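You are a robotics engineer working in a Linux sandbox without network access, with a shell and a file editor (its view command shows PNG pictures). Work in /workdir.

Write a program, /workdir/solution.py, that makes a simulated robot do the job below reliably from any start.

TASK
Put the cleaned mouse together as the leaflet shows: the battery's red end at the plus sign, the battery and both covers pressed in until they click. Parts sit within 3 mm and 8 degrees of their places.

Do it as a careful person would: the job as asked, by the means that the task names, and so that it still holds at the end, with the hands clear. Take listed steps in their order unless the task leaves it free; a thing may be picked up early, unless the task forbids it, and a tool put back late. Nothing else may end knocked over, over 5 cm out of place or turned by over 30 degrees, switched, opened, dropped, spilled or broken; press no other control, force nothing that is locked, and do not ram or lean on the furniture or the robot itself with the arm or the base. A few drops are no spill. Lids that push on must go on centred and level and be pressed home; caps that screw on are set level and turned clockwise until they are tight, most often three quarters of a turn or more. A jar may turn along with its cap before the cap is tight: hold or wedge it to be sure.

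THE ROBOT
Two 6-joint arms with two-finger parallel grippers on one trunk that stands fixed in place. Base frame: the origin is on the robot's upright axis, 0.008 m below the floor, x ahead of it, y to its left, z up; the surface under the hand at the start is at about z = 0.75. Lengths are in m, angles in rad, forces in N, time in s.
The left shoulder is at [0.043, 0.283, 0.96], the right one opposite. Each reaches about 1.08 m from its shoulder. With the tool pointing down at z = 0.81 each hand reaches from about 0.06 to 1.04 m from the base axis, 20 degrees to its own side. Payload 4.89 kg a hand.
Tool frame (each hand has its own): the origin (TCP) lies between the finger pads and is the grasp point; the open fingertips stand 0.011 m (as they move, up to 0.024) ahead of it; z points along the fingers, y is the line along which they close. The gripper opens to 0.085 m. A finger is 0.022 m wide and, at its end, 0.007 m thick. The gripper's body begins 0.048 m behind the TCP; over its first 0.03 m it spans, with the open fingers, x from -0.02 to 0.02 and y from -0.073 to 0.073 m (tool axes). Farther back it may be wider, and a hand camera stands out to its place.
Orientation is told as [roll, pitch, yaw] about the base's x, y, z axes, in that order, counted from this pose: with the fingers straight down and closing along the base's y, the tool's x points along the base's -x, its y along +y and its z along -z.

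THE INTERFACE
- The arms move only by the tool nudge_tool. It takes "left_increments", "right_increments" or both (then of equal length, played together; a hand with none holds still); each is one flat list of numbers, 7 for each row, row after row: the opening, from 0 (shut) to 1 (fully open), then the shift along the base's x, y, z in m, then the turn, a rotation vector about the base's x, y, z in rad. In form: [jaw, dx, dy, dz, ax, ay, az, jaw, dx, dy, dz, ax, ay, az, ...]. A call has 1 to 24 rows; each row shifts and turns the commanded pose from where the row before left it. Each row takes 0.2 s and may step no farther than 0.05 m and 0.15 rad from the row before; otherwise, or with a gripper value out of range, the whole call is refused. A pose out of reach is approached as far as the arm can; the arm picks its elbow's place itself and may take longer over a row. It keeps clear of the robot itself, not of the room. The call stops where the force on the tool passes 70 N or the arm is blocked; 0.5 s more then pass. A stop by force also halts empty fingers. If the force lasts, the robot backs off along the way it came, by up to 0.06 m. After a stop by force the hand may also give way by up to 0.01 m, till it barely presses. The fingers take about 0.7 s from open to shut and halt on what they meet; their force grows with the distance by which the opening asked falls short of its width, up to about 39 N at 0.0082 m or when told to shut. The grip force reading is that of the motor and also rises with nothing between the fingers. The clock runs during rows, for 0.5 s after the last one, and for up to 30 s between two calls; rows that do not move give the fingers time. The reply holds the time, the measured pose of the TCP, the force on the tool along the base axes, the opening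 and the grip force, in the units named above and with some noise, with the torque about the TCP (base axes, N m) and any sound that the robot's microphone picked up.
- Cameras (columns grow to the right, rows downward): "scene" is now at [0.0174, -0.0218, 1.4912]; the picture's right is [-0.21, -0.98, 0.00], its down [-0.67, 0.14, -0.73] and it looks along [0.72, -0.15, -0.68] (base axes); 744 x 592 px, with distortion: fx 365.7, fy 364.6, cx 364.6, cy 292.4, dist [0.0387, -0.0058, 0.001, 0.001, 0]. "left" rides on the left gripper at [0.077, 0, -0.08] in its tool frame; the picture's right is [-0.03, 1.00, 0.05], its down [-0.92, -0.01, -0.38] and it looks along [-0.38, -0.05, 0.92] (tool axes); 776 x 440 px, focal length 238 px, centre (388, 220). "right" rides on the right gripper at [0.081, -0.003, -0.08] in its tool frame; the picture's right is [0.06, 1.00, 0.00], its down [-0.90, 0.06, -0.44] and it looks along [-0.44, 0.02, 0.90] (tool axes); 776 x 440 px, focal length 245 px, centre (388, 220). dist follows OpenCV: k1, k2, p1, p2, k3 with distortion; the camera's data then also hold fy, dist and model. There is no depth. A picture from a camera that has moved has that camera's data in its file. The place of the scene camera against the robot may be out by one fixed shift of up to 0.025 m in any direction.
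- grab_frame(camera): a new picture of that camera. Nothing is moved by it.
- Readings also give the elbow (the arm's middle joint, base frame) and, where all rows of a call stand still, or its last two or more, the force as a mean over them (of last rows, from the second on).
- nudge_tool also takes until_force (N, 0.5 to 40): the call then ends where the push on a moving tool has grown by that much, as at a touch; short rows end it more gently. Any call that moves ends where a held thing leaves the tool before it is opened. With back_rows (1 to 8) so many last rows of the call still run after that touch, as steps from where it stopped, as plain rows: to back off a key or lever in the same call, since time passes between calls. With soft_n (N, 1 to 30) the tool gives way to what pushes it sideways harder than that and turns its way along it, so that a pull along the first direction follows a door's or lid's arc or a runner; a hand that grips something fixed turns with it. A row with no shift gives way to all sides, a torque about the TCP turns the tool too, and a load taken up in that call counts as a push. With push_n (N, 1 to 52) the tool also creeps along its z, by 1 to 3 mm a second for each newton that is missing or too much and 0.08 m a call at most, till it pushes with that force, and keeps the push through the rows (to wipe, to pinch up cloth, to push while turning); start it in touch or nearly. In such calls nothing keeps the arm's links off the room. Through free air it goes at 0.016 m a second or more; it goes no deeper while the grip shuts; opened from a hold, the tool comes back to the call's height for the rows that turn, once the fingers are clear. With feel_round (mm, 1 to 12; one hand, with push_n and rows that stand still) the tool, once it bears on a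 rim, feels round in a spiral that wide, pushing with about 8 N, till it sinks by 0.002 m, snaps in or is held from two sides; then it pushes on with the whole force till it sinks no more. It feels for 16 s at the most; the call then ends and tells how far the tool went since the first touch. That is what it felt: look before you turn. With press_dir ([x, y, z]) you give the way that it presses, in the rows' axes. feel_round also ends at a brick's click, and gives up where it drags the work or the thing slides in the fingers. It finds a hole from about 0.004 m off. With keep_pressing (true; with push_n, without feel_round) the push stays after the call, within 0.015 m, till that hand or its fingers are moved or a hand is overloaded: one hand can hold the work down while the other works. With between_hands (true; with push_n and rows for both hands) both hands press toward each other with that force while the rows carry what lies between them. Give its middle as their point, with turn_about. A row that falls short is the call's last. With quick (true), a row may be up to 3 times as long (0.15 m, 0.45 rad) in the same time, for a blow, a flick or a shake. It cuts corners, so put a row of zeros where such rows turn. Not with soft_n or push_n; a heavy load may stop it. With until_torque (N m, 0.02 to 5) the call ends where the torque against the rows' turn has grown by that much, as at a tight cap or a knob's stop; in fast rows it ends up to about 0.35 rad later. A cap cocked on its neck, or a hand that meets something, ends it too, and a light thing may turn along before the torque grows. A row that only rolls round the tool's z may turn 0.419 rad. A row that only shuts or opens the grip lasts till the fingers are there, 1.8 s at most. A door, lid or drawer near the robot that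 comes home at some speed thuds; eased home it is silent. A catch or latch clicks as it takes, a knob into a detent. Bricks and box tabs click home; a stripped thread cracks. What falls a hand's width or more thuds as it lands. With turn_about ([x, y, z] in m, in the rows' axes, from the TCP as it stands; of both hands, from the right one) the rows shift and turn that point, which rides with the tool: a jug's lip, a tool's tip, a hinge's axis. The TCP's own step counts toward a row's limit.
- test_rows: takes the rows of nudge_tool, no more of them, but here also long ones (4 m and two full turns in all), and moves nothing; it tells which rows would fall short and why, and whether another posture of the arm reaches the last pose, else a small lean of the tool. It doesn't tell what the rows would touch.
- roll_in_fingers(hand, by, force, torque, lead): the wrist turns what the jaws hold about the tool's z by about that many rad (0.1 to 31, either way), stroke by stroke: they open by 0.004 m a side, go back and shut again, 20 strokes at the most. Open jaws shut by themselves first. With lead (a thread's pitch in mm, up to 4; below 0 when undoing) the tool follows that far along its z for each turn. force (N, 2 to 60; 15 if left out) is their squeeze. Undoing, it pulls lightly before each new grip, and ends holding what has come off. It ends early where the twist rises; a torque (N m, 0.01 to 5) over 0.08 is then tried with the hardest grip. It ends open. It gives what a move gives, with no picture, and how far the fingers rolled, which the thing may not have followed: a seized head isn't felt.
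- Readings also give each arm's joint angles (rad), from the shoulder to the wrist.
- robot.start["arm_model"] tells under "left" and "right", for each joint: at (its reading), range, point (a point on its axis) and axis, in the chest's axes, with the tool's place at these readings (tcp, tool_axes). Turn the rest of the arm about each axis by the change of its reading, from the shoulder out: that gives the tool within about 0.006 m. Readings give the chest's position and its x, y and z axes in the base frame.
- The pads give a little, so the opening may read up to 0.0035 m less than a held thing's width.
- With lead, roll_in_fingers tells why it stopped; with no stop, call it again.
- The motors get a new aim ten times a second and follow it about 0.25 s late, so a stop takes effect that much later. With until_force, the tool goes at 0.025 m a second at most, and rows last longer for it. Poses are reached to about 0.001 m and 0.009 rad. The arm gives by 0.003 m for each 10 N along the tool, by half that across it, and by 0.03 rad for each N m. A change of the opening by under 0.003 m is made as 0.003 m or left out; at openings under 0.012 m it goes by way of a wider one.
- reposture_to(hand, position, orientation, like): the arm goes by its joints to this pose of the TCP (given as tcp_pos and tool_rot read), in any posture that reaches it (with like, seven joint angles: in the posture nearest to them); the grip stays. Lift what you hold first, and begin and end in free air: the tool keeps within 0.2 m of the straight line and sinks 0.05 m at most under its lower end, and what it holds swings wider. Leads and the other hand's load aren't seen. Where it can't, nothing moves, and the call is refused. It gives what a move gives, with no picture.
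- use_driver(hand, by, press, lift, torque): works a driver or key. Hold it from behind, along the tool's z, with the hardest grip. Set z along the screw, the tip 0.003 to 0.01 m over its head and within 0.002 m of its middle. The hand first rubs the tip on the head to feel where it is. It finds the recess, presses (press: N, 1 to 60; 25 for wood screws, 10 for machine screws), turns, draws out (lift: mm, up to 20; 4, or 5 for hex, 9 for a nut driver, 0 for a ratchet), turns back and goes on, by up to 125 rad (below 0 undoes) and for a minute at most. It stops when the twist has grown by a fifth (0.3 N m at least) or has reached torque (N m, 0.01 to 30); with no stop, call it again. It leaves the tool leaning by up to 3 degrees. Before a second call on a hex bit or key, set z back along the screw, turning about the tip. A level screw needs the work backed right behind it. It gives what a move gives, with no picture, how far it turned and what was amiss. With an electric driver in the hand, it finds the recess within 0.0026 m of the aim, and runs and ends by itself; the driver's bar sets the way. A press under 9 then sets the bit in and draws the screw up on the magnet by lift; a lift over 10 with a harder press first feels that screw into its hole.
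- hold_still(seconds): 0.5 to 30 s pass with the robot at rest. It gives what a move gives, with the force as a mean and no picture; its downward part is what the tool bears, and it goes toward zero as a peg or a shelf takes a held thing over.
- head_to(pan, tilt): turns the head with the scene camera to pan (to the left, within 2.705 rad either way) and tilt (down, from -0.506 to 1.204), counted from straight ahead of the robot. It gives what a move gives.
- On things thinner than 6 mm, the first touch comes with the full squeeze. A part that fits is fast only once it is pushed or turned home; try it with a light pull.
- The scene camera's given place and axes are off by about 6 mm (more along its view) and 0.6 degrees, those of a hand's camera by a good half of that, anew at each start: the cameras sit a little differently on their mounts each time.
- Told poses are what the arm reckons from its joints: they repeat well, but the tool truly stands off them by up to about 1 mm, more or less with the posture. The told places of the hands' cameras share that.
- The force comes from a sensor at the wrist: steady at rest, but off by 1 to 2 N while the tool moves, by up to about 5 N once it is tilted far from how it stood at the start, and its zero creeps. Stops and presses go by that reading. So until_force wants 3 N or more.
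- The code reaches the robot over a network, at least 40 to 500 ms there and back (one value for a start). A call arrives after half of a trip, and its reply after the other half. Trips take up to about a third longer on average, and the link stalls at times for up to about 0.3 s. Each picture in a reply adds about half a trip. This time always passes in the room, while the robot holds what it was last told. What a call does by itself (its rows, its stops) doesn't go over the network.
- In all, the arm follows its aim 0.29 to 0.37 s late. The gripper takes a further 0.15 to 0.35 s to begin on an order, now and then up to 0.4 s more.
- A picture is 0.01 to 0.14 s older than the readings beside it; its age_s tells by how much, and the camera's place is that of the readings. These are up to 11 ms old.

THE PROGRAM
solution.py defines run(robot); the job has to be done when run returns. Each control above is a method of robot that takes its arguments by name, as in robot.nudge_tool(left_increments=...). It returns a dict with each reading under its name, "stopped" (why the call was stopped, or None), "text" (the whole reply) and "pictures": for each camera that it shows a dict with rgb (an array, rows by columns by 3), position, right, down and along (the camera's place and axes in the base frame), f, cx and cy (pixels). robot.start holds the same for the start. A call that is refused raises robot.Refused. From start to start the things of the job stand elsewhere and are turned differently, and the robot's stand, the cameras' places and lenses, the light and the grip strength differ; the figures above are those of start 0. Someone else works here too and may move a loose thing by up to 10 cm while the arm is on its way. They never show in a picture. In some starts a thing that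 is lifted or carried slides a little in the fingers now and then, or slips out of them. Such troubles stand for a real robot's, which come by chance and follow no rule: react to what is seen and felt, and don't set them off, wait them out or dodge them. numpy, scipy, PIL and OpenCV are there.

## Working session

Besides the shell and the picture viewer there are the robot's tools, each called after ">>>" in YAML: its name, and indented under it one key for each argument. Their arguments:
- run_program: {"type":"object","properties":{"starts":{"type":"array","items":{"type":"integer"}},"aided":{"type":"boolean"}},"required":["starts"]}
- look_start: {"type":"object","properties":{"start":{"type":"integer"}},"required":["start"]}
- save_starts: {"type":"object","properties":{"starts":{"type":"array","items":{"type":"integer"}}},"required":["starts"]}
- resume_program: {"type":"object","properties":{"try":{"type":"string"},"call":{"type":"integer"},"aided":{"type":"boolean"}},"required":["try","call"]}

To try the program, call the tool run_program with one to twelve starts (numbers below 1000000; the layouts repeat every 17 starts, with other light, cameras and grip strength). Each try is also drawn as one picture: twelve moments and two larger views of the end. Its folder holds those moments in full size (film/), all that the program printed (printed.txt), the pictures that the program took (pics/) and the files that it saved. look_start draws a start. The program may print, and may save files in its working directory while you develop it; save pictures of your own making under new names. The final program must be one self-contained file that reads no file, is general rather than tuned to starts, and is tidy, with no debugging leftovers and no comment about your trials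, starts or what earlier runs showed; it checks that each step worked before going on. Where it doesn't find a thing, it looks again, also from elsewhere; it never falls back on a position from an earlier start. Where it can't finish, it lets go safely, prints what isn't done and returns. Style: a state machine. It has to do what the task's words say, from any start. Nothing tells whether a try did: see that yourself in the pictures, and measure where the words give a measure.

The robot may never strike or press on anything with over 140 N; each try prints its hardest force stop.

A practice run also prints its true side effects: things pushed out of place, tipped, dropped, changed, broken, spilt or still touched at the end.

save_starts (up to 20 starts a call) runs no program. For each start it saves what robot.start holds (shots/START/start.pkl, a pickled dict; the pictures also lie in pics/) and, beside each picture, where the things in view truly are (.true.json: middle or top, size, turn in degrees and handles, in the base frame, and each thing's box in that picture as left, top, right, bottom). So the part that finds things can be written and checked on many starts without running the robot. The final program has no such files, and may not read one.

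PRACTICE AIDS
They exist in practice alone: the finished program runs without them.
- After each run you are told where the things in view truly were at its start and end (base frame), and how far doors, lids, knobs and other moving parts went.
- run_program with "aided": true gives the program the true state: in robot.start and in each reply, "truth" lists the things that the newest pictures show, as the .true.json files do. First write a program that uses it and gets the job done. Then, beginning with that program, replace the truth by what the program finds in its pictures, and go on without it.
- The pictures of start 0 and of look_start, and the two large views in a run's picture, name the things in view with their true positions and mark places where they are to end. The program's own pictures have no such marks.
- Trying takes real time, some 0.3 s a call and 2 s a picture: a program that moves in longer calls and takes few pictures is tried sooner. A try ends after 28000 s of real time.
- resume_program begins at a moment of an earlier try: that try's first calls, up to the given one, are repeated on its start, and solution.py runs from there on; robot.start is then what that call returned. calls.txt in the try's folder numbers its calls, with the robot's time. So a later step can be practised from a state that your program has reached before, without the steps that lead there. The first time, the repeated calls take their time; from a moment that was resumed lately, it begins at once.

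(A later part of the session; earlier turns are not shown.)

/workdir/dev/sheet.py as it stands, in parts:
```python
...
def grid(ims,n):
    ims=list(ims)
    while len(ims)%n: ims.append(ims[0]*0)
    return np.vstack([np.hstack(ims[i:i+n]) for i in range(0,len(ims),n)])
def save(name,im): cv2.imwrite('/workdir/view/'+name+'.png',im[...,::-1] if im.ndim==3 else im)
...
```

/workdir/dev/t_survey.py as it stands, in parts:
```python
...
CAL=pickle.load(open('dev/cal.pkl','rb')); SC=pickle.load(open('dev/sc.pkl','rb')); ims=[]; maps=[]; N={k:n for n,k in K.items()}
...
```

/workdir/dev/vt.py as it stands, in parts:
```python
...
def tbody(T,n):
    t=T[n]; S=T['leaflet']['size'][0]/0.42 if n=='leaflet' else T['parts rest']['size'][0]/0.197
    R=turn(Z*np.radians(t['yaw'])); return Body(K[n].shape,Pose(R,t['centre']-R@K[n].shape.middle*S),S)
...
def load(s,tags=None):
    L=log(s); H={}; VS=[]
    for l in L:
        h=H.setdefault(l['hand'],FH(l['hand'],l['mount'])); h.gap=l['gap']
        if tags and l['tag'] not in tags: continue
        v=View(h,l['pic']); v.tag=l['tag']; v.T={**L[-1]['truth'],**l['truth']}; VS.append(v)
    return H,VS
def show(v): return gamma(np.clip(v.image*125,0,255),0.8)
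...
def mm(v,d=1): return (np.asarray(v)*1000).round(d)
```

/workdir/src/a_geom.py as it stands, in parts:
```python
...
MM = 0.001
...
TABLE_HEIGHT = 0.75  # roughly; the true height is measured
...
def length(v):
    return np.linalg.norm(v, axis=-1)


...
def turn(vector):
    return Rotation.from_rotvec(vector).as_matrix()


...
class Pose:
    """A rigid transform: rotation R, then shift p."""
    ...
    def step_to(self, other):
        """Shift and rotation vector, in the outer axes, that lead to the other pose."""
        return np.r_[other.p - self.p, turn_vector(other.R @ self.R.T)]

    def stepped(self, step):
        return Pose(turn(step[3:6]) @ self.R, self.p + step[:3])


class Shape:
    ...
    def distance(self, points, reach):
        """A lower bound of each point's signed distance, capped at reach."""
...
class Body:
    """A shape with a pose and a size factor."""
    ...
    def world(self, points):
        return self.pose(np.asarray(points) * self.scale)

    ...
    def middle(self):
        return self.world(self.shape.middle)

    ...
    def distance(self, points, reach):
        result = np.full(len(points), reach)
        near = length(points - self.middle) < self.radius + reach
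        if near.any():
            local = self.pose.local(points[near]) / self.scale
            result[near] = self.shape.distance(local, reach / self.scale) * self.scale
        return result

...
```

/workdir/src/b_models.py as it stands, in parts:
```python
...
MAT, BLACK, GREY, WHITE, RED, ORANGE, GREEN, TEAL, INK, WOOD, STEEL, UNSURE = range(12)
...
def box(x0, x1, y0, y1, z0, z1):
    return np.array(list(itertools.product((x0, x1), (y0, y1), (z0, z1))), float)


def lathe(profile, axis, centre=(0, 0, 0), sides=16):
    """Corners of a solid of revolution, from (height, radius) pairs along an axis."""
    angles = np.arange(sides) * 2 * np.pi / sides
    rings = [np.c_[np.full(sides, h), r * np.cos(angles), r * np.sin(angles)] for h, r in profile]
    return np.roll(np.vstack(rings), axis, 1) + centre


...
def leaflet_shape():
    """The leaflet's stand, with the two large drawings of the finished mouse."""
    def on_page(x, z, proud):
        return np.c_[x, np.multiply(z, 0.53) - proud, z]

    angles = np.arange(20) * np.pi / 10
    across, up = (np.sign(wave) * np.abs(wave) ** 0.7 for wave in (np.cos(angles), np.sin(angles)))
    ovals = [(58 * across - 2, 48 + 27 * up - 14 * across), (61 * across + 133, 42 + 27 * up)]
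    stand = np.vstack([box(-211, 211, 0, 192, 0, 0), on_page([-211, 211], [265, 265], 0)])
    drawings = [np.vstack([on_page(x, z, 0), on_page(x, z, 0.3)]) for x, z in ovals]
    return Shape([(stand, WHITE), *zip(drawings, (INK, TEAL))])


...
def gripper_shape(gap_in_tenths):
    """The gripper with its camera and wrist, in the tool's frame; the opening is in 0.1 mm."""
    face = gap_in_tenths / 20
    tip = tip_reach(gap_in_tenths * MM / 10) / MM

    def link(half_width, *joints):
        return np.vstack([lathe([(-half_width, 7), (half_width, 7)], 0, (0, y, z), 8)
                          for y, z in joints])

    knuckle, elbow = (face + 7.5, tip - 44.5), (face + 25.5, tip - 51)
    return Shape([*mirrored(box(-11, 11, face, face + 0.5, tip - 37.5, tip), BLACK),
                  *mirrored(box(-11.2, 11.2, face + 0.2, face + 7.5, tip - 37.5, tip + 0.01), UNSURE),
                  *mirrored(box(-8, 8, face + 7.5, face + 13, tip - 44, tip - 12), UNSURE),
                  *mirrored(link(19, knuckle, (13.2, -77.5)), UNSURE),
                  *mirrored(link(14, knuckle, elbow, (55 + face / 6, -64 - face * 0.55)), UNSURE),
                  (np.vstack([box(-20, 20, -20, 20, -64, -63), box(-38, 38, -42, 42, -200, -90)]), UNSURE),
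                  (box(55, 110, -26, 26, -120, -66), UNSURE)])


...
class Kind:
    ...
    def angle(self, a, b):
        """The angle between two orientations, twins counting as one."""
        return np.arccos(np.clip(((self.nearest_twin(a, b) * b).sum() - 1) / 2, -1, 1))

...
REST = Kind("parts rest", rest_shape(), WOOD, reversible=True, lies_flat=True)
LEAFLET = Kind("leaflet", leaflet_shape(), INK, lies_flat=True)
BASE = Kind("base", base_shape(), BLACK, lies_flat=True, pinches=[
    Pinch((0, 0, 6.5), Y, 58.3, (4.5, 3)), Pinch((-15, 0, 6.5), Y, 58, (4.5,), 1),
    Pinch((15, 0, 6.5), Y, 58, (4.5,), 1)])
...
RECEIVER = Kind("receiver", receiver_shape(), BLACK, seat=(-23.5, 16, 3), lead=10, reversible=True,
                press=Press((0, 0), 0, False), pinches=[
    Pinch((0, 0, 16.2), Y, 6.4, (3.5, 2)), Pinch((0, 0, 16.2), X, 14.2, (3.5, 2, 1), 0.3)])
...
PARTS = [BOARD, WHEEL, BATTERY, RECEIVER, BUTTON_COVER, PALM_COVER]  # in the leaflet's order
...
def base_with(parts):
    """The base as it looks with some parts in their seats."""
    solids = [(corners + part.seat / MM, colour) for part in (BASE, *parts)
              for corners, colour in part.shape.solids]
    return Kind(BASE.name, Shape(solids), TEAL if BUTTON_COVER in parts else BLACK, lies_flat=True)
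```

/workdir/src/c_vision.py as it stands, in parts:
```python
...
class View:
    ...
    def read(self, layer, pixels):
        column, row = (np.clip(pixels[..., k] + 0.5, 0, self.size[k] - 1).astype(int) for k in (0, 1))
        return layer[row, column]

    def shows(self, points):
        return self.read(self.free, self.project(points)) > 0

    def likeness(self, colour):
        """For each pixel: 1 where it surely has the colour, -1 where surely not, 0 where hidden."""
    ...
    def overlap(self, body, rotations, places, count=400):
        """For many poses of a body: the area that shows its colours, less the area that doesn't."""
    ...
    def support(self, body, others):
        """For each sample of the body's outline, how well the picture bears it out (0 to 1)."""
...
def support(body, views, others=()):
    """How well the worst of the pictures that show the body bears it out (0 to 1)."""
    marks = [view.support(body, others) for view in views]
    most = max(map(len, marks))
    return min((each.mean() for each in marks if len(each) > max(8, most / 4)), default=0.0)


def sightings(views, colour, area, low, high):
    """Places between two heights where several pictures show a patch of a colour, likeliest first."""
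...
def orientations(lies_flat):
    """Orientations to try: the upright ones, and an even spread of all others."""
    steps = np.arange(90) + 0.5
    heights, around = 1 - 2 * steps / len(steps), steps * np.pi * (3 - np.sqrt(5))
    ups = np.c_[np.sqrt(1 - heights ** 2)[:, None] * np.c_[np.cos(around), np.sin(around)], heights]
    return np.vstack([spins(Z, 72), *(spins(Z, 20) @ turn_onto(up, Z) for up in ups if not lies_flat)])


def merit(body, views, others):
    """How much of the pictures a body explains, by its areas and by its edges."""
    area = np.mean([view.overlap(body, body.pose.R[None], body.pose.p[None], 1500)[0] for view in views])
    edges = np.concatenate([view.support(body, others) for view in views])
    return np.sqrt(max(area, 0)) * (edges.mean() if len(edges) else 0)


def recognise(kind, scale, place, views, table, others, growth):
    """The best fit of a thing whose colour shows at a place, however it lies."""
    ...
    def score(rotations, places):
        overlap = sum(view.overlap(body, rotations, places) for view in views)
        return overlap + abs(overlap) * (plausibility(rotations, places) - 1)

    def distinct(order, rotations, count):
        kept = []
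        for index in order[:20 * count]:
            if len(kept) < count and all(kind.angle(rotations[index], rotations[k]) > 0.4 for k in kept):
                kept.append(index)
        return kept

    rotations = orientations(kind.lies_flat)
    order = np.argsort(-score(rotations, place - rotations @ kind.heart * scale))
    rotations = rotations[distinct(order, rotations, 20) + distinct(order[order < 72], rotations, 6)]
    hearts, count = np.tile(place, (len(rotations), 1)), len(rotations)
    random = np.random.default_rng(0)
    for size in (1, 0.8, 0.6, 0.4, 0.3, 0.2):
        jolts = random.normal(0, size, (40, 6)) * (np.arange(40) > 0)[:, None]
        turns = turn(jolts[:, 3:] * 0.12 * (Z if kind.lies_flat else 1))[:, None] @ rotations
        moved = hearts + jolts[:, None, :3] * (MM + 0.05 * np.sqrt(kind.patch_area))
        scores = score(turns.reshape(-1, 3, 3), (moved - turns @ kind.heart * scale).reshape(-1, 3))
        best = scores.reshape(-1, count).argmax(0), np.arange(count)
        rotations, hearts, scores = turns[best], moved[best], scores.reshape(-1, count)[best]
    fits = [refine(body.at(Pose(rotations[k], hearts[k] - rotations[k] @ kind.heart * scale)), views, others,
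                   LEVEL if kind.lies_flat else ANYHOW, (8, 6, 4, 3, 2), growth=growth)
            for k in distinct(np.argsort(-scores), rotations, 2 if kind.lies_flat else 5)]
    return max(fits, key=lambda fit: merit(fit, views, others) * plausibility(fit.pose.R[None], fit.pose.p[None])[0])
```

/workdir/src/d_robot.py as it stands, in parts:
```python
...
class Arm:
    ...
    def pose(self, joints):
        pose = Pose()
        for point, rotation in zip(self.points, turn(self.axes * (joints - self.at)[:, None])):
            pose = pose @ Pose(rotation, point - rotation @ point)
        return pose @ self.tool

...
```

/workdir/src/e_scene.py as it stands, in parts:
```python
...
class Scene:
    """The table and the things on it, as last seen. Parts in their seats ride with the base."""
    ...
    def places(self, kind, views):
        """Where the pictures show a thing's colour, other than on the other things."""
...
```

```bash
cd /workdir; cat dev/vt.py dev/data.py dev/t_survey.py dev/ex4.py dev/sheet.py dev/t_cal.py dev/t_close.py; ls runs; ls view | head -50
```

```text
import sys,pickle,time; sys.path.insert(0,'/workdir/dev')
from data import log
from sheet import grid,save,gamma
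for f in ('a_geom','b_models','c_vision','d_robot','e_scene'): exec(compile(open(f'/workdir/src/{f}.py').read(),f'/workdir/src/{f}.py','exec'))
np.set_printoptions(suppress=True,linewidth=170)
K={'mouse base':BASE,'circuit board':BOARD,'scroll wheel':WHEEL,'mouse battery':BATTERY,'mouse receiver':RECEIVER,'button cover':BUTTON_COVER,'palm cover':PALM_COVER,'parts rest':REST,'leaflet':LEAFLET}
def tbody(T,n):
    t=T[n]; S=T['leaflet']['size'][0]/0.42 if n=='leaflet' else T['parts rest']['size'][0]/0.197
    R=turn(Z*np.radians(t['yaw'])); return Body(K[n].shape,Pose(R,t['centre']-R@K[n].shape.middle*S),S)
class FH:
    def __init__(s,n,m): s.name=n; s.mount=Pose(*m); s.mount_error=Pose(); s.gap=0.085; s.tints=[]
def load(s,tags=None):
    L=log(s); H={}; VS=[]
    for l in L:
        h=H.setdefault(l['hand'],FH(l['hand'],l['mount'])); h.gap=l['gap']
        if tags and l['tag'] not in tags: continue
        v=View(h,l['pic']); v.tag=l['tag']; v.T={**L[-1]['truth'],**l['truth']}; VS.append(v)
    return H,VS
def show(v): return gamma(np.clip(v.image*125,0,255),0.8)
def overlay(body,v,size=250,others=()):
    P,u,n,st=v.outline(body,others); uc=np.clip(v.project(body.corners),0,[776,440]); c=(uc.min(0)+uc.max(0))/2; k=size/(np.ptp(uc,axis=0).max()+20)
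    im=cv2.warpAffine(show(v),np.array([[k,0,size/2-k*c[0]],[0,k,size/2-k*c[1]]]),(size,size),flags=cv2.INTER_CUBIC)
    for q in (u-c)*k+size/2: cv2.circle(im,tuple((q*16).astype(int).tolist()),10,(255,0,255),-1,cv2.LINE_AA,4)
    return im
def mm(v,d=1): return (np.asarray(v)*1000).round(d)
import pickle,glob,sys,numpy as np
sys.path.insert(0,'/workdir/dev')
def log(s):
    return pickle.load(open(glob.glob(f'/workdir/runs/00[67]_start{s}/log.pkl')[0],'rb'))
exec(open('/workdir/dev/vt.py').read())
CAL=pickle.load(open('dev/cal.pkl','rb')); SC=pickle.load(open('dev/sc.pkl','rb')); ims=[]; maps=[]; N={k:n for n,k in K.items()}
for s in map(int,sys.argv[1:] or range(17,34)):
    H,VS=load(s,['survey']); sc=Scene(); t=time.time(); line=''
    def go(k):
        global line
        b,vs,sup=sc.find(k,VS); b0=tbody(VS[-1].T,N[k])
        if b is None: print(s,k.name,'NONE'); return
        sc.things[k]=b; a=np.degrees(k.angle(b.pose.R,b0.pose.R)); e=length(b.middle-b0.middle) if k is not LEAFLET else length(b.pose.p-b0.pose.p)
        line+='%s %.0f/%.0f/%.2f%s '%(k.name[:4],e*1000,a,sup,'' if sc.measured else '/%.2f'%(b.scale/b0.scale))
        if e>0.015 or a>12: print(s,k.name,'<<<<',len(vs)); ims.extend(overlay(b,v,170) for v in vs[:3])
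    go(LEAFLET); go(BASE)
    for h in H.values(): h.mount_error=Pose().stepped(CAL[s,h.name])
    sc.table=SC['z',s]; sc.scale=SC[s]; sc.measured=True
    for k in (LEAFLET,BASE,REST,BUTTON_COVER,PALM_COVER,BOARD,BATTERY,WHEEL,RECEIVER): go(k)
    sc.map_mat(VS); im=np.zeros((140,320,3),np.uint8)
    for p in sc.mat: cv2.circle(im,(int(160-p[1]*200),int((1.1-p[0])*200)),1,(90,90,90),-1)
    for b in sc.things.values(): cv2.fillConvexPoly(im,cv2.convexHull(np.c_[160-b.corners[:,1]*200,(1.1-b.corners[:,0])*200].astype(np.int32)),(255,200,0))
    im[0]=im[:,0]=255; maps.append(im)
    print(s,line,'%.0fs'%(time.time()-t),flush=True)
if ims: save('a',grid(ims,9))
save('b',grid(maps,4))
import pickle
def camera_pose(picture):
    axes = np.c_[picture["right"], picture["down"], picture["along"]]
    return Pose(turn(turn_vector(axes)), picture["position"])
def travel(hand,goal,floor):
    def raised(p): return p.shifted(Z*max(0,floor-gripper(p,hand.jaw).corners[:,2].min()))
    hand.glide([raised(p) for p in hand.swing(hand.aim,goal)]+[goal])
def viewposes(hand,R,target,offsets,floor):
    out=[]
    for dx,dy in offsets:
        for depth in np.arange(0.11,0.3,0.005):
            p=Pose(R,target-R@(hand.mount.p+np.array([-dx,dy,1])*depth))
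            if gripper(p,FULL_GAP).corners[:,2].min()>floor: break
        out.append(p)
    return out
def run(robot):
    H={n:Hand(robot,n) for n in ('left','right')}; log=[]; T={t['name']:t for t in robot.start['truth']}
    def snap(h,tag):
        r=robot.grab_frame(camera=h.name); T.update({t['name']:t for t in r['truth']})
        log.append(dict(tag=tag,hand=h.name,pic=r['pictures'][h.name],gap=h.gap,truth=dict(T),mount=(h.mount.R,h.mount.p)))
    z0=T['mouse base']['foot_top_z'][0]; floor=z0+0.06
    def park(h): travel(h,Pose(TOOL_DOWN,[0.5,h.side*0.6,1.0]),floor)
    for h in H.values(): park(h)
    for h in H.values():
        for x,y in ((0.66,0.4),(0.66,0.08),(0.82,0.14),(0.82,0.4)):
            travel(h,Pose(TOOL_DOWN,[x,h.side*y,0.98]),floor); snap(h,'survey')
        park(h)
    for h in H.values():
        for n in list(T):
            c=np.array(T[n]['centre'])
            if n in('leaflet','parts rest') or c[1]*h.side<=0: continue
            out=h.outward(c)
            if n=='mouse base':
                C=[viewposes(h,turn(turn(Z*a)@X*l)@turn(Z*yaw)@TOOL_DOWN,c,[(0.15,0)],floor)[0] for yaw in np.radians(np.arange(0,360,30)) for l,a in [(0,0)]+[(0.5,a) for a in np.radians(np.arange(0,360,45))]]
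                C=[p for p,ok in zip(C,h.arm.reaches(C)) if ok and gripper(p,FULL_GAP).corners[:,0].max()<1.03]; q=h.arm.joints(C); C=[p for p,j in zip(C,q) if abs(j[5])<2.2]
                F=np.array([np.r_[p.R[:,0],2*p.R[2]] for p in C]); sel=[int(np.argmax(length(F-F.mean(0))))]
                while len(sel)<7: sel.append(int(np.argmax(np.min([length(F-F[i]) for i in sel],0))))
                P=sorted([C[i] for i in sel],key=lambda p:h.arm.joints([p])[0,5])
                for p in P: travel(h,p,floor); snap(h,'calib')
            best=None
            for lean in (0,0.25,0.5,0.75):
                for yaw in np.radians(np.arange(0,360,30)):
                    P=viewposes(h,turn(np.cross(out,Z)*lean)@turn(Z*yaw)@TOOL_DOWN,c,[(0.05,-0.42),(0.5,0),(0.05,0.42)],floor)
                    if not h.arm.reaches(P).all() or max(gripper(p,FULL_GAP).corners[:,0].max() for p in P)>max(1.02,c[0]+0.03): continue
                    cost=lean*4+abs(h.arm.joints(P)[0,5]-h.joints[5])*0.3+length((P[0]@h.mount).p-c)*30
                    if best is None or cost<best[0]: best=cost,P
            if best is None: print('no view',n); continue
            for p in best[1]: travel(h,p,floor); snap(h,n)
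        park(h)
    pickle.dump(log,open('log.pkl','wb'))
import pickle, numpy as np, cv2, sys
def virt(pic,c,half,size=380):
    """upright virtual view centred on c"""
    Rc=np.c_[pic['right'],pic['down'],pic['along']]; p=pic['position']
    z=c-p; d=np.linalg.norm(z); z/=d
    x=-pic['right']; x=np.cross(z,[0,0,1.0]) if abs(z[2])<0.99 else x
    x=x-z*(x@z); x/=np.linalg.norm(x); y=np.cross(z,x)
    f=size/2*d/half
    Kv=np.array([[f,0,size/2],[0,f,size/2],[0,0,1]]); K=np.array([[pic['f'],0,pic['cx']],[0,pic['f'],pic['cy']],[0,0,1]])
    H=K@Rc.T@np.c_[x,y,z]@np.linalg.inv(Kv)
    return cv2.warpPerspective(pic['rgb'],H,(size,size),flags=cv2.WARP_INVERSE_MAP|cv2.INTER_CUBIC)
def grid(ims,n):
    ims=list(ims)
    while len(ims)%n: ims.append(ims[0]*0)
    return np.vstack([np.hstack(ims[i:i+n]) for i in range(0,len(ims),n)])
def save(name,im): cv2.imwrite('/workdir/view/'+name+'.png',im[...,::-1] if im.ndim==3 else im)
def gamma(im,g): return (255*(im/255.)**g).astype(np.uint8)
exec(open('/workdir/dev/vt.py').read())
CAL={}
for s in range(17,34):
    H,VS=load(s); T=VS[-1].T; b0=tbody(T,'mouse base')
    for h in H.values():
        vs=[v for v in VS if v.hand is h and length(np.subtract(v.T['mouse base']['centre'],T['mouse base']['centre']))<0.001 and v.shows(b0.corners).mean()>0.8]
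        for name,sub in (('cal',[v for v in vs if v.tag in('calib','mouse base')]),('all',vs)):
            if not sub: continue
            t=time.time(); b=calibrate(b0,sub,[],0.03); A,B=normal_equations(b,sub,[],2)
            print(s,h.name.ljust(5),name,len(sub),'cal',mm(Pose().step_to(h.mount_error)),'d',mm(b0.pose.step_to(b.pose)),'S %.3f'%(b.scale/b0.scale),'bias %.2f'%(B[13]/A[13,13]),'sup %.2f %.2f'%(support(b,sub),support(b,vs)),'%.1fs'%(time.time()-t),flush=True)
        CAL[s,h.name]=Pose().step_to(h.mount_error)
pickle.dump(CAL,open('dev/cal.pkl','wb'))
exec(open('/workdir/dev/vt.py').read())
CAL=pickle.load(open('dev/cal.pkl','rb')); SC=pickle.load(open('dev/sc.pkl','rb')); ims=[]
for s in map(int,sys.argv[1:] or range(17,34)):
    H,VS=load(s,list(K)); z0=SC['z',s]
    for h in H.values(): h.mount_error=Pose().stepped(CAL[s,h.name])
    for n,k in K.items():
        vs=[v for v in VS if v.tag==n]
        if not vs: continue
        b0=tbody(vs[-1].T,n); t=time.time()
        P=sightings(vs,k.colour,k.patch_area*SC[s]**2,z0-0.005,z0+0.045); P2=[p for p in P if length(p-b0.middle)<0.025]
        if not P2: print(s,n,'NOT SIGHTED',len(P)); continue
        b=recognise(k,SC[s],P2[0],vs,z0); a=np.degrees(k.angle(b.pose.R,b0.pose.R)); sup=support(b,vs)
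        print(s,n.ljust(15),len(P),mm(b.middle-b0.middle),'ang %.1f sup %.2f'%(a,sup),'%.1fs'%(time.time()-t),'<<<<' if a>4 or sup<0.55 else '',flush=True)
        if a>4 or sup<0.55: ims+=[overlay(b,v,170) for v in vs]
if ims: save('a',grid(ims,9))
002_start0
004_start7
005_start7
006_start17
006_start18
006_start19
006_start20
006_start21
006_start22
006_start23
006_start24
006_start25
007_start26
007_start27
007_start28
007_start29
007_start30
007_start31
007_start32
007_start33
a.png
all.png
b.png
c.png
d.png
e.png
f.png
fit_buttoncove.png
fit_circuitboar.png
fit_mousebase.png
fit_mousebatt.png
fit_mouserece.png
fit_palmcove.png
fit_scrollwhee.png
leaf.png
```

View /workdir/view/a.png

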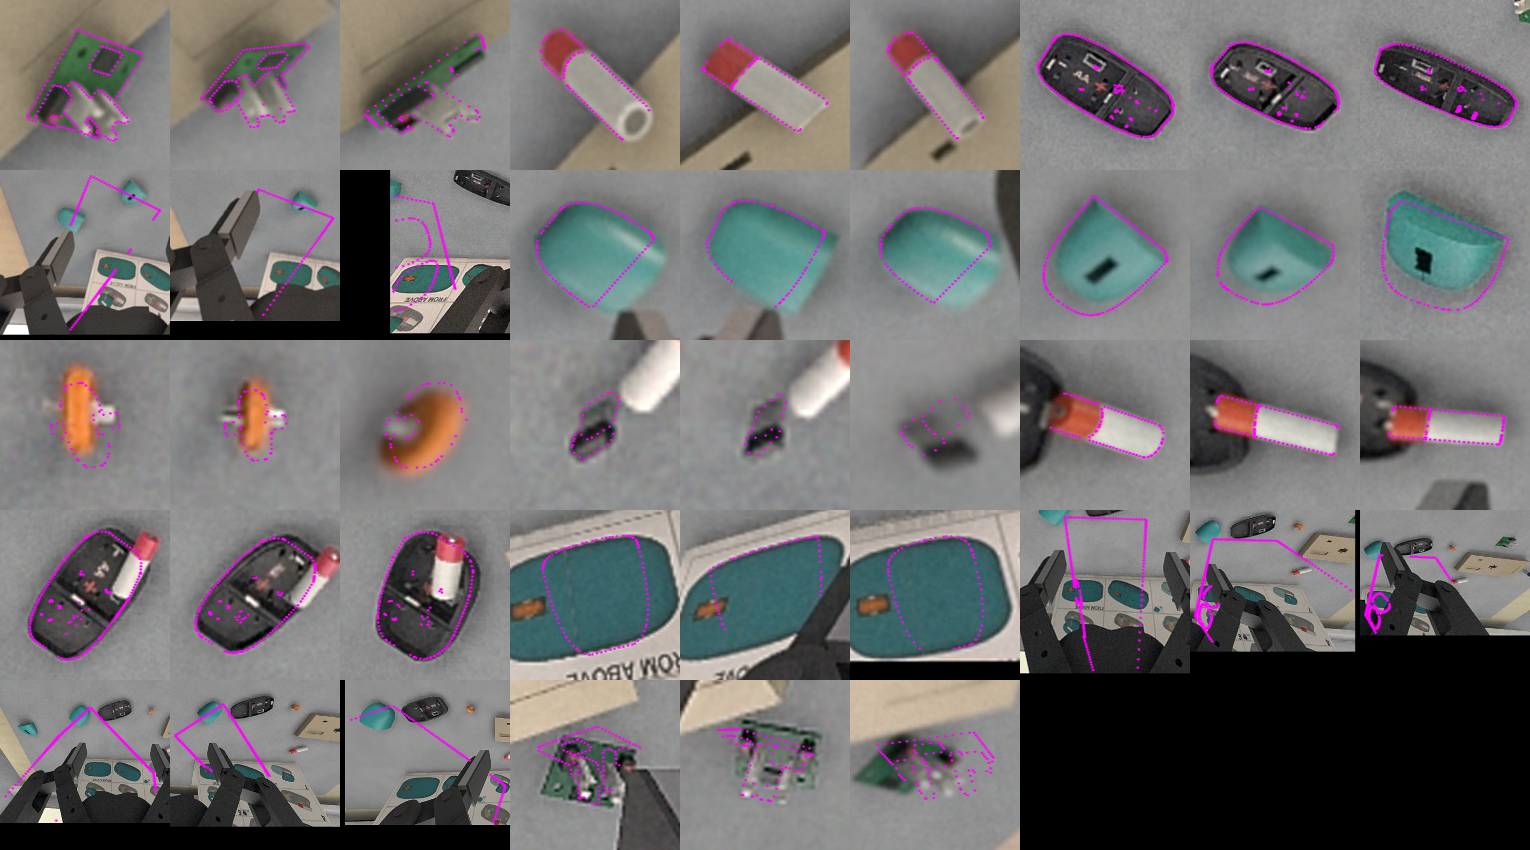

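View /workdir/view/b.png

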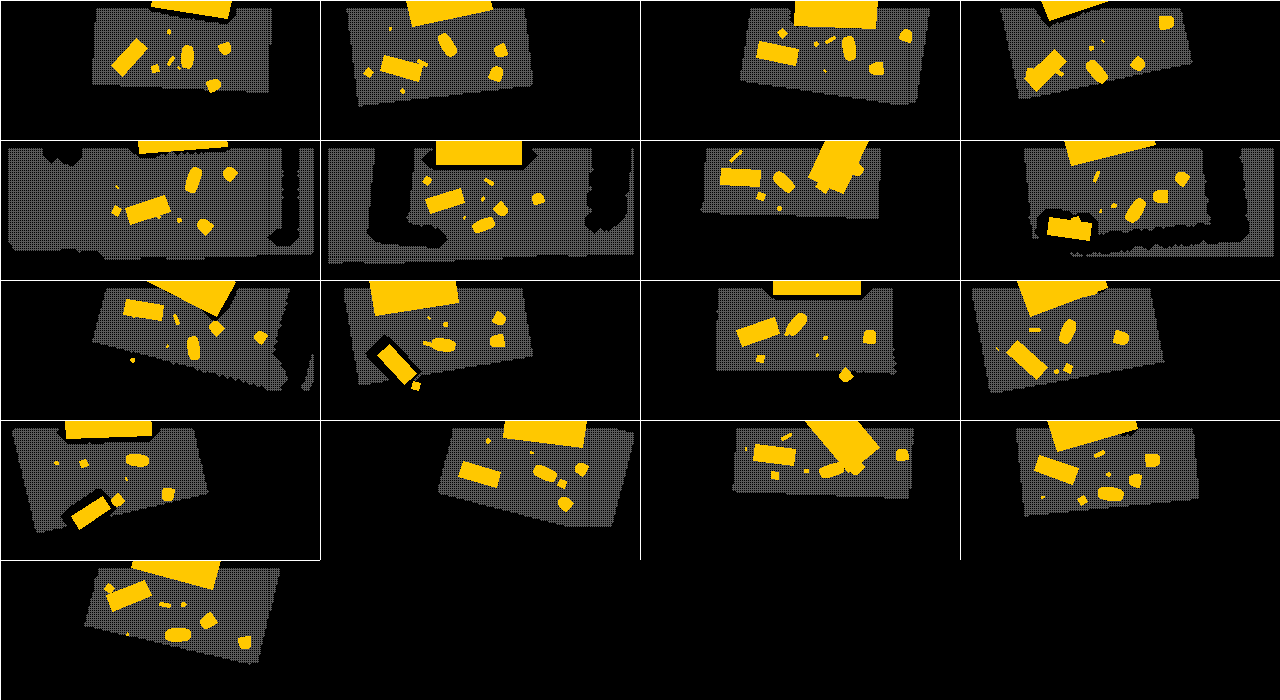

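View /workdir/start0/pics/000_scene.png

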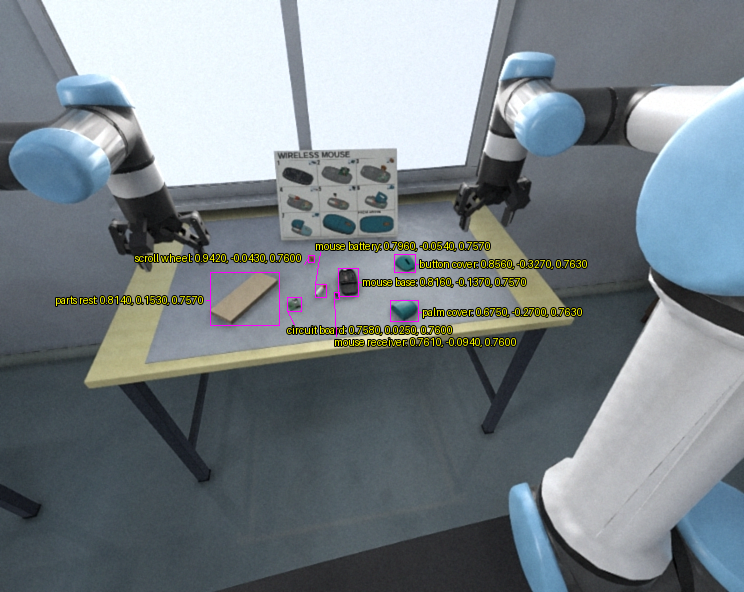

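```bash
cd /workdir; export OMP_NUM_THREADS=1 OPENBLAS_NUM_THREADS=1; cat > dev/t_x.py <<'EOF'
exec(open('/workdir/dev/vt.py').read())
ims=[]
for s in (31,23,28,25):
    H,VS=load(s,['survey']); sc=Scene(); b0=tbody(VS[-1].T,'leaflet')
    print(s,'true heart',b0.world(LEAFLET.heart).round(3),b0.scale)
    for place in sc.places(LEAFLET,VS):
        near=sorted((v for v in VS if v.shows(place)),key=lambda v:length(v.pose.p-place)); near=[v for v in near if v.hand is near[0].hand][:4]
        if not near: continue
        b=recognise(LEAFLET,1,place,near,0.75,[],0.05)
        print('  ',place.round(3),len(near),'merit %.4f'%merit(b,near,[]),'ov',np.round([v.overlap(b,b.pose.R[None],b.pose.p[None],1500)[0]*1000 for v in VS],1),'err',mm(b0.pose.step_to(b.pose),0))
    print('   true ov',np.round([v.overlap(b0,b0.pose.R[None],b0.pose.p[None],1500)[0]*1000 for v in VS],1))
    if s==31: ims=[cv2.resize(show(v),None,fx=.5,fy=.5,interpolation=cv2.INTER_AREA) for v in VS]+[cv2.resize(np.dstack([((v.likeness(c)+1)*127).astype(np.uint8) for c in (WHITE,INK,TEAL)]),None,fx=.5,fy=.5,interpolation=cv2.INTER_AREA) for v in VS]
save('a',grid(ims,4))
EOF
python3 dev/t_x.py
```

```text
31 true heart [ 1.112 -0.099  0.782] 0.9785714285714285
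   [ 1.111 -0.245  0.771] 4 merit 0.0000 ov [ -6.5  -3.1  -8.8  -3.  -10.9 -10.4  -8.9 -11.5] err [  25. -167.   -1.   -1.   -1. 1566.]
   [ 0.861 -0.289  0.75 ] 3 merit 0.0000 ov [-10.6 -25.2 -19.2  -5.4  -6.3 -33.1 -12.4 -25.3] err [-212. -197.  -22.   -1.   -0. 2321.]
   [ 0.913 -0.508  0.749] 4 merit 0.0000 ov [ -0.4 -17.9 -14.    0.  -13.5 -17.2 -21.8 -11.1] err [-165. -431.  -23.    0.   -0. 1554.]
   [ 1.107 -0.102  0.79 ] 2 merit 0.0000 ov [ -7.8  -3.5 -12.9  -6.3 -14.1  -8.5  -4.4 -11.3] err [   33.    12.    24.    -0.     0. -1871.]
   [1.117 0.036 0.785] 2 merit 0.0000 ov [ -8.6  -3.1  -4.9 -12.7  -1.8 -17.3  -5.9  -6.9] err [   15.   169.     8.    -0.     0. -1347.]
   true ov [  1.4   7.    9.    7.7  -5.3 -23.7   2.4   5.2]
23 true heart [ 1.132 -0.013  0.783] 0.9809523809523809
   [ 1.092 -0.144  0.784] 2 merit 0.0000 ov [-10.   -4.4 -13.8  -2.2 -15.1  -6.9  -5.  -18.7] err [  -18.  -104.    18.     0.     0. -1769.]
   [ 1.148 -0.013  0.777] 2 merit 0.0485 ov [ -0.6 -27.   -5.4   6.4   2.4  -2.7  12.    9.9] err [ 0. -2.  5.  0. -1. -1.]
   [ 0.911 -0.21   0.798] 3 merit 0.0000 ov [ -8.1 -12.2 -23.    0.  -26.6  -6.  -10.5 -20.6] err [ -189.  -158.    11.     0.     0. -2059.]
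   [ 0.91  -0.259  0.798] 3 merit 0.0000 ov [-10.  -20.4 -14.8  -4.6  -6.1 -23.5 -10.3 -17.8] err [-180. -263.   11.   -1.    1. 2430.]
   true ov [ -0.7 -26.9  -5.6   8.    2.5  -0.1  13.    8.4]
28 true heart [1.01  0.268 0.791] 0.9785714285714285
   [ 0.805 -0.002  0.752] 4 merit 0.0000 ov [-11.1 -18.8 -15.2 -11.4 -12.9 -18.7 -12.2  -8.3] err [-168. -246.  -24.   -3.    0. 2858.]
   [0.778 0.152 0.751] 4 merit 0.0000 ov [-20.6  -9.5 -20.4  -6.6 -11.4 -12.3 -19.   -4.6] err [-189. -107.  -31.   -2.   -2. 2413.]
   [1.037 0.149 0.798] 3 merit 0.0207 ov [ 3.5 -1.6  5.2  4.   4.7 -9.9  0.7  4.6] err [  43. -121.    9.    1.    1.   12.]
   [0.994 0.243 0.805] 3 merit 0.1002 ov [16.6 15.8 32.5 22.2 14.7 11.5 21.1 16.6] err [-1.  2.  6.  0.  1.  9.]
   [0.962 0.401 0.798] 3 merit 0.0062 ov [ 1.5 -4.6 -1.2  1.7  8.5 -2.8 12.1  2.5] err [-55. 131.  11.   0.  -0.  58.]
   [1.013 0.286 0.796] 1 merit 0.0260 ov [11.4 -3.1  7.2  6.7  4.5 -3.5  8.8  2.2] err [   6.   28.    5.   -0.    0. -518.]
   true ov [15.5 14.2 30.1 22.8 18.4 12.5 23.4 16.9]
25 true heart [ 1.046 -0.104  0.79 ] 1.0761904761904764
   [ 0.855 -0.283  0.75 ] 3 merit 0.0000 ov [ -0.5 -24.  -10.3   0.   -5.8 -22.2 -26.1  -3.7] err [ -162.  -173.   -21.     0.    -0. -1140.]
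   [ 1.052 -0.103  0.784] 3 merit 0.0721 ov [ 2.5  9.  19.3  7.7  3.4  9.3 17.2 11.7] err [  4.   4.  -1.   5.  -5. -12.]
   [ 0.972 -0.221  0.785] 3 merit 0.0000 ov [ -1.5 -13.7   4.4   1.   -7.8  -5.   -7.5 -11.6] err [ -76. -127.    4.    1.   -0.  254.]
   [ 1.014 -0.128  0.791] 3 merit 0.0705 ov [ 2.9  9.3 18.   8.3  3.5  9.1 19.2 11.1] err [  2.   1.   1.   4.  -4. -11.]
   [1.118 0.029 0.801] 2 merit 0.0000 ov [-1.1  0.8 -6.1  2.3 -0.1 -3.6  3.3 -0.8] err [ 71. 121.  18.   1.   0. -28.]
   [ 0.949 -0.263  0.798] 1 merit 0.0000 ov [  0.7 -11.8  -0.8   0.   -5.  -12.2 -14.9  -2.5] err [  -72.  -146.    15.     0.     0. -1046.]
   [ 0.8   -0.482  0.798] 4 merit 0.0000 ov [  0.  -10.6  -1.3   0.   -6.  -15.4 -12.7  -4.6] err [-209. -406.   16.    2.   -3. 2430.]
   [ 0.798 -0.435  0.798] 4 merit 0.0000 ov [  0.  -12.6  -2.9   0.   -3.  -17.1 -13.2  -7.5] err [-208. -359.   17.   11.    1. 2497.]
   true ov [ 3.4  9.9 18.5  8.   4.4  7.6 16.1 10.7]
```

View /workdir/view/a.png

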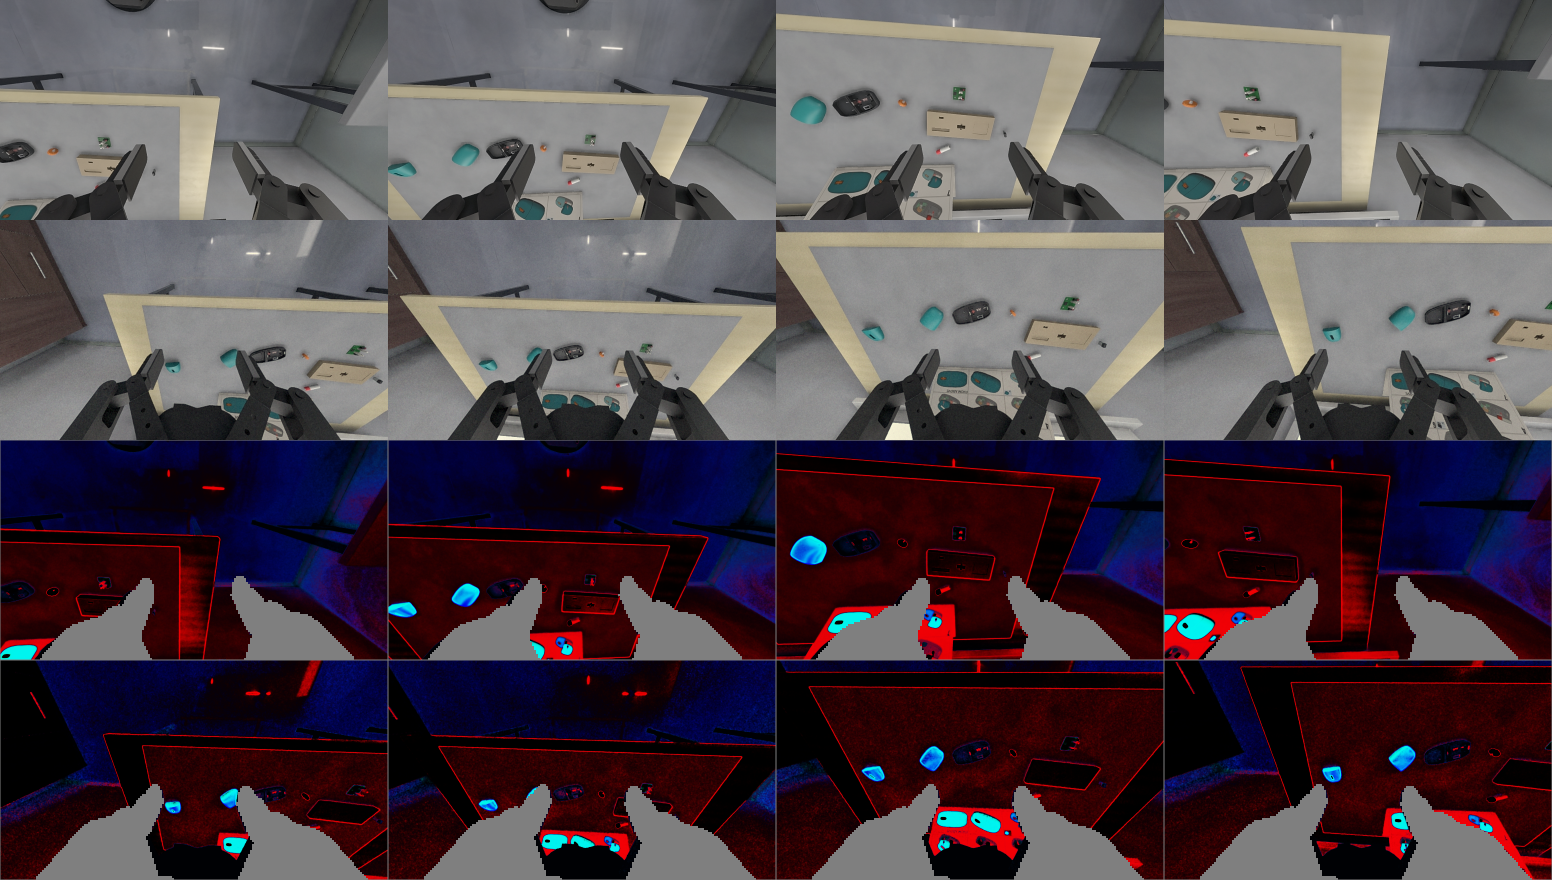

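```bash
cd /workdir; export OMP_NUM_THREADS=1 OPENBLAS_NUM_THREADS=1; python3 - <<'EOF'
import re
p='src/b_models.py'; s=open(p).read()
s=s.replace("""                  (np.vstack([box(-20, 20, -20, 20, -64, -63), box(-38, 38, -42, 42, -200, -90)]), UNSURE),
""","""                  (np.vstack([box(-20, 20, -24, 24, -53, -52), box(-38, 38, -42, 42, -200, -85)]), UNSURE),
                  (lathe([(-300, 62), (-180, 62)], 2, sides=8), UNSURE),
""")
s=s.replace("""        return np.c_[x, np.multiply(z, 0.53) - proud, z]
""","""        return np.c_[np.multiply(z, 0.53) - proud, np.negative(x), z]
""").replace("box(-211, 211, 0, 192, 0, 0)","box(0, 192, -211, 211, 0, 0)")
s=s.replace('''"""The leaflet's stand, with the two large drawings of the finished mouse."""''','''"""The leaflet's stand, facing along -x, with the two large drawings of the finished mouse."""''')
open(p,'w').write(s)
p='src/c_vision.py'; s=open(p).read()
s=s.replace("""    rotations = orientations(kind.lies_flat)
    order = np.argsort(-score(rotations, place - rotations @ kind.heart * scale))
    rotations = rotations[distinct(order, rotations, 20) + distinct(order[order < 72], rotations, 6)]
""","""    rotations = orientations(kind.lies_flat)
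    if kind is LEAFLET:
        rotations = rotations[rotations[:, 0, 0] > 0.7]
    rotations = rotations[likeliest(rotations, score(rotations, place - rotations @ kind.heart * scale), 20)]
""")
s=s.replace("""    def distinct(order, rotations, count):
        kept = []
        for index in order[:20 * count]:
            if len(kept) < count and all(kind.angle(rotations[index], rotations[k]) > 0.4 for k in kept):
                kept.append(index)
        return kept
""","""    def likeliest(rotations, scores, count):
        \"\"\"The best distinct orientations, with some upright ones always among them.\"\"\"
        order, kept = np.argsort(-scores), []
        for group, most in ((order[rotations[order, 2, 2] > 0.97], 2 + count // 5), (order, count)):
            for index in group[:20 * most]:
                if len(kept) < most and all(kind.angle(rotations[index], rotations[k]) > 0.4 for k in kept):
                    kept.append(index)
        return kept
""")
s=s.replace("for k in distinct(np.argsort(-scores), rotations, 2 if kind.lies_flat else 5)]","for k in likeliest(rotations, scores, 2 if kind.lies_flat else 6)]")
s=s.replace("score(rotations, place - rotations @ kind.heart * scale), 20)]","score(rotations, place - rotations @ kind.heart * scale), 24)]")
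open(p,'w').write(s)
EOF
cat > src/e_scene.py <<'EOF'
# ---------------------------------------------------------------------------------------------
# What is where
# ---------------------------------------------------------------------------------------------

class Scene:
    """The table and the things on it, as last seen. Parts in their seats ride with the base."""

    def __init__(self):
        self.table, self.scale, self.measured = TABLE_HEIGHT, 1.0, False
        self.things = {}
        self.seated = ()

    def others(self, *kinds):
        return [body for kind, body in self.things.items() if kind not in kinds]

    def looks(self, kind):
        return base_with(self.seated) if kind is BASE else kind

    def seat(self, kind):
        """A part as it would sit in the base."""
        return Body(kind.shape, self.things[BASE].pose @ Pose(p=kind.seat * self.scale), self.scale)

    def set_seated(self, kind, seated):
        self.seated = tuple(part for part in PARTS if (seated if part is kind else part in self.seated))
        self.things[BASE] = Body(self.looks(BASE).shape, self.things[BASE].pose, self.scale)
        if seated:
            self.things.pop(kind, None)
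        else:
            self.things[kind] = self.seat(kind)

    def places(self, kind, views):
        """Where the pictures show a thing's colour, other than on things that have it too."""
        looks = self.looks(kind)
        slack = 0.005 if self.measured and all(view.hand.calibrated for view in views) else 0.03
        low, high = (looks.heart[2] - 0.01, looks.heart[2] + 0.01) if kind.lies_flat else (0, 0.04)
        places = sightings(views, looks.colour, looks.patch_area * self.scale ** 2,
                           self.table + low - slack, self.table + high + slack)
        for other, body in self.things.items():
            if other is LEAFLET and kind is not LEAFLET:
                margin = max(2.5 * MM, 0.4 * np.sqrt(looks.patch_area))
            elif other is not kind and (kind is RECEIVER or (other is BASE and kind.colour in body.shape.colours)):
                margin = 2.5 * MM
            else:
                continue
            places = [place for place in places if body.distance(place[None], 0.05) > margin]
        return places

    def find(self, kind, views, held=()):
        """The best fit of a thing in the pictures, the pictures used, and how well they bear it out."""
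        lookalikes = [part for part in PARTS if part.colour == kind.colour == TEAL and part not in (kind, *self.seated)]
        others = [*self.others(kind, *lookalikes), *held]
        growth = 0.05 if kind is LEAFLET or not self.measured else 1e-6
        best = (0.0, None, [])
        for place in self.places(kind, views)[:4]:
            showing = sorted((view for view in views if view.shows(place)), key=lambda v: length(v.pose.p - place))
            near = max(([view for view in showing if view.hand is each.hand][:4] for each in showing), default=[],
                       key=lambda group: sum(length(view.pose.p - place) ** -2 for view in group))
            if near:
                fits = [recognise(self.looks(each), self.scale, place, near, self.table, others, growth)
                        for each in (kind, *lookalikes)]
                merits = [merit(fit, near, others) * (1 if len(near) > 1 else 0.8) for fit in fits]
                if merits[0] >= max(merits) and merits[0] > best[0]:
                    best = (merits[0], fits[0], near)
        _, body, near = best
        return body, near, support(body, near, others) if body else 0.0


EOF
python3 - <<'EOF'
p='/workdir/dev/vt.py'; s=open(p).read()
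s=s.replace("s.gap=0.085; s.tints=[]","s.gap=0.085; s.tints=[]; s.calibrated=False").replace("R=turn(Z*np.radians(t['yaw']));","R=turn(Z*np.radians(t['yaw']+(90 if n=='leaflet' else 0)));")
open(p,'w').write(s)
p='/workdir/dev/t_survey.py'; s=open(p).read()
i=s.index("    sc.map_mat"); j=s.index("    print(s,line")
s=s[:i]+s[j:]; s=s.replace("save('b',grid(maps,4))\n","")
s=s.replace("for h in H.values(): h.mount_error=Pose().stepped(CAL[s,h.name])","h=H['left' if sc.things[BASE].middle[1]>0 else 'right']; h.mount_error=Pose().stepped(CAL[s,h.name]); h.calibrated=True")
s=s.replace("for k in (LEAFLET,BASE,REST,","sc.things[BASE]=tbody(VS[-1].T,'mouse base')\n    for k in (REST,")
open(p,'w').write(s)
EOF
(python3 dev/t_survey.py 17 18 19 20 21 22 23 24 25 > /tmp/o1 2>&1 &  python3 dev/t_survey.py 26 27 28 29 30 31 32 33 > /tmp/o2 2>&1; wait); cat /tmp/o1 /tmp/o2
```

```text
17 leaf 3/0/0.66/0.99 base 7/0/0.93/1.00 part 3/0/0.62 butt 2/1/0.95 palm 1/1/0.94 circ 3/1/0.68 batt 1/2/0.86 scro 1/1/0.83 rece 1/0/0.92  16s
18 leaf 5/0/0.64/1.00 base 5/0/0.88/0.99 part 1/0/0.67 butt 6/2/0.83 palm 7/2/0.73 circ 1/0/0.85 batt 1/1/0.88 scro 1/2/0.92 rece 1/2/0.88  12s
19 leaf 6/1/0.63/0.99 base 2/0/0.88/1.00 part 5/0/0.40 butt 1/1/0.95 palm 1/1/0.89 circ 5/1/0.75 batt 1/2/0.83 scro 0/4/0.78 rece 1/2/0.95  13s
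20 circuit board <<<< 4
20 battery <<<< 4
20 leaf 3/1/0.67/1.00 base 7/1/0.83/1.00 part 1/0/0.54 butt 7/1/0.81 palm 9/3/0.86 circ 1/43/0.61 batt 0/32/0.92 scro 1/2/0.83 rece 0/4/0.93  11s
21 leaf 15/0/0.72/0.97 base 4/0/0.90/0.99 part 6/0/0.77 butt 1/1/0.90 palm 1/0/0.85 circ 5/1/0.85 batt 6/1/0.95 scro 1/1/0.74 rece 6/3/0.95  15s
22 leaf 5/0/0.66/0.99 base 6/0/0.87/1.00 part 5/0/0.52 butt 1/0/0.85 palm 1/1/0.94 circ 5/0/0.79 batt 1/1/0.85 scro 0/5/0.79 rece 4/5/0.72  12s
23 leaflet <<<< 1
23 base <<<< 4
23 leaf 20/0/0.80/1.03 base 8/180/0.71/0.99 part 1/1/0.80 butt 4/1/0.89 palm 5/1/0.89 circ 1/1/0.84 batt 2/2/0.97 scro 2/1/0.82 rece 4/3/0.84  14s
24 leaf 5/1/0.59/0.99 base 3/0/0.71/0.99 part 1/1/0.49 butt 1/0/0.95 palm 1/1/0.95 circ 2/1/0.40 batt 3/1/0.76 scro 3/1/0.38 rece 3/3/0.64  12s
25 leaf 2/1/0.62/0.98 base 7/0/0.84/1.00 part 3/0/0.60 butt 1/1/0.95 palm 1/1/0.97 circ 4/1/0.63 batt 1/1/0.80 scro 3/1/0.71 rece 1/3/0.86  11s
26 battery <<<< 4
26 leaf 5/0/0.67/0.99 base 3/1/0.66/1.00 part 5/1/0.66 butt 5/2/0.90 palm 5/2/0.89 circ 1/3/0.89 batt 1/15/0.93 scro 1/6/0.81 rece 1/2/0.95  17s
27 base <<<< 4
27 leaf 8/0/0.65/0.99 base 11/176/0.39/0.95 part 2/0/0.65 butt 3/1/0.93 palm 4/1/0.91 circ 2/1/0.89 batt 1/2/0.96 scro 4/6/0.86 rece 4/2/0.91  12s
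28 receiver <<<< 4
28 leaf 7/0/0.64/0.99 base 4/0/0.92/1.00 part 1/1/0.84 butt 1/1/0.96 palm 5/1/0.88 circ 1/0/0.91 batt 1/1/0.93 scro 1/1/0.79 rece 199/125/0.55  13s
29 leaf 6/0/0.58/1.00 base 3/0/0.87/0.99 part 1/0/0.71 butt 1/0/0.92 palm 1/1/0.77 circ 1/1/0.77 batt 1/2/0.93 scro 2/4/0.75 rece 2/3/0.95  11s
30 leaf 11/1/0.68/0.99 base 9/1/0.79/1.00 part 3/0/0.72 butt 2/1/0.88 palm 2/2/0.94 circ 1/0/0.76 batt 2/1/0.83 scro 3/10/0.84 rece 2/3/0.89  12s
31 leaf 11/0/0.66/1.00 base 10/1/0.88/0.99 part 7/1/0.48 butt 1/1/0.90 palm 1/1/0.95 circ 7/1/0.79 batt 7/2/0.78 scro 1/1/0.73 rece 7/4/0.84  14s
32 leaf 3/1/0.63/0.99 base 4/0/0.64/1.00 part 1/0/0.82 butt 6/1/0.88 palm 5/2/0.93 circ 1/1/0.93 batt 1/1/0.81 scro 1/3/0.86 rece 1/2/0.91  12s
33 leaf 9/0/0.70/1.00 base 1/1/0.35/0.97 part 3/0/0.68 butt 1/1/0.85 palm 1/3/0.90 circ 3/1/0.80 batt 1/2/0.86 scro 1/4/0.86 rece 3/2/0.72  8s
```

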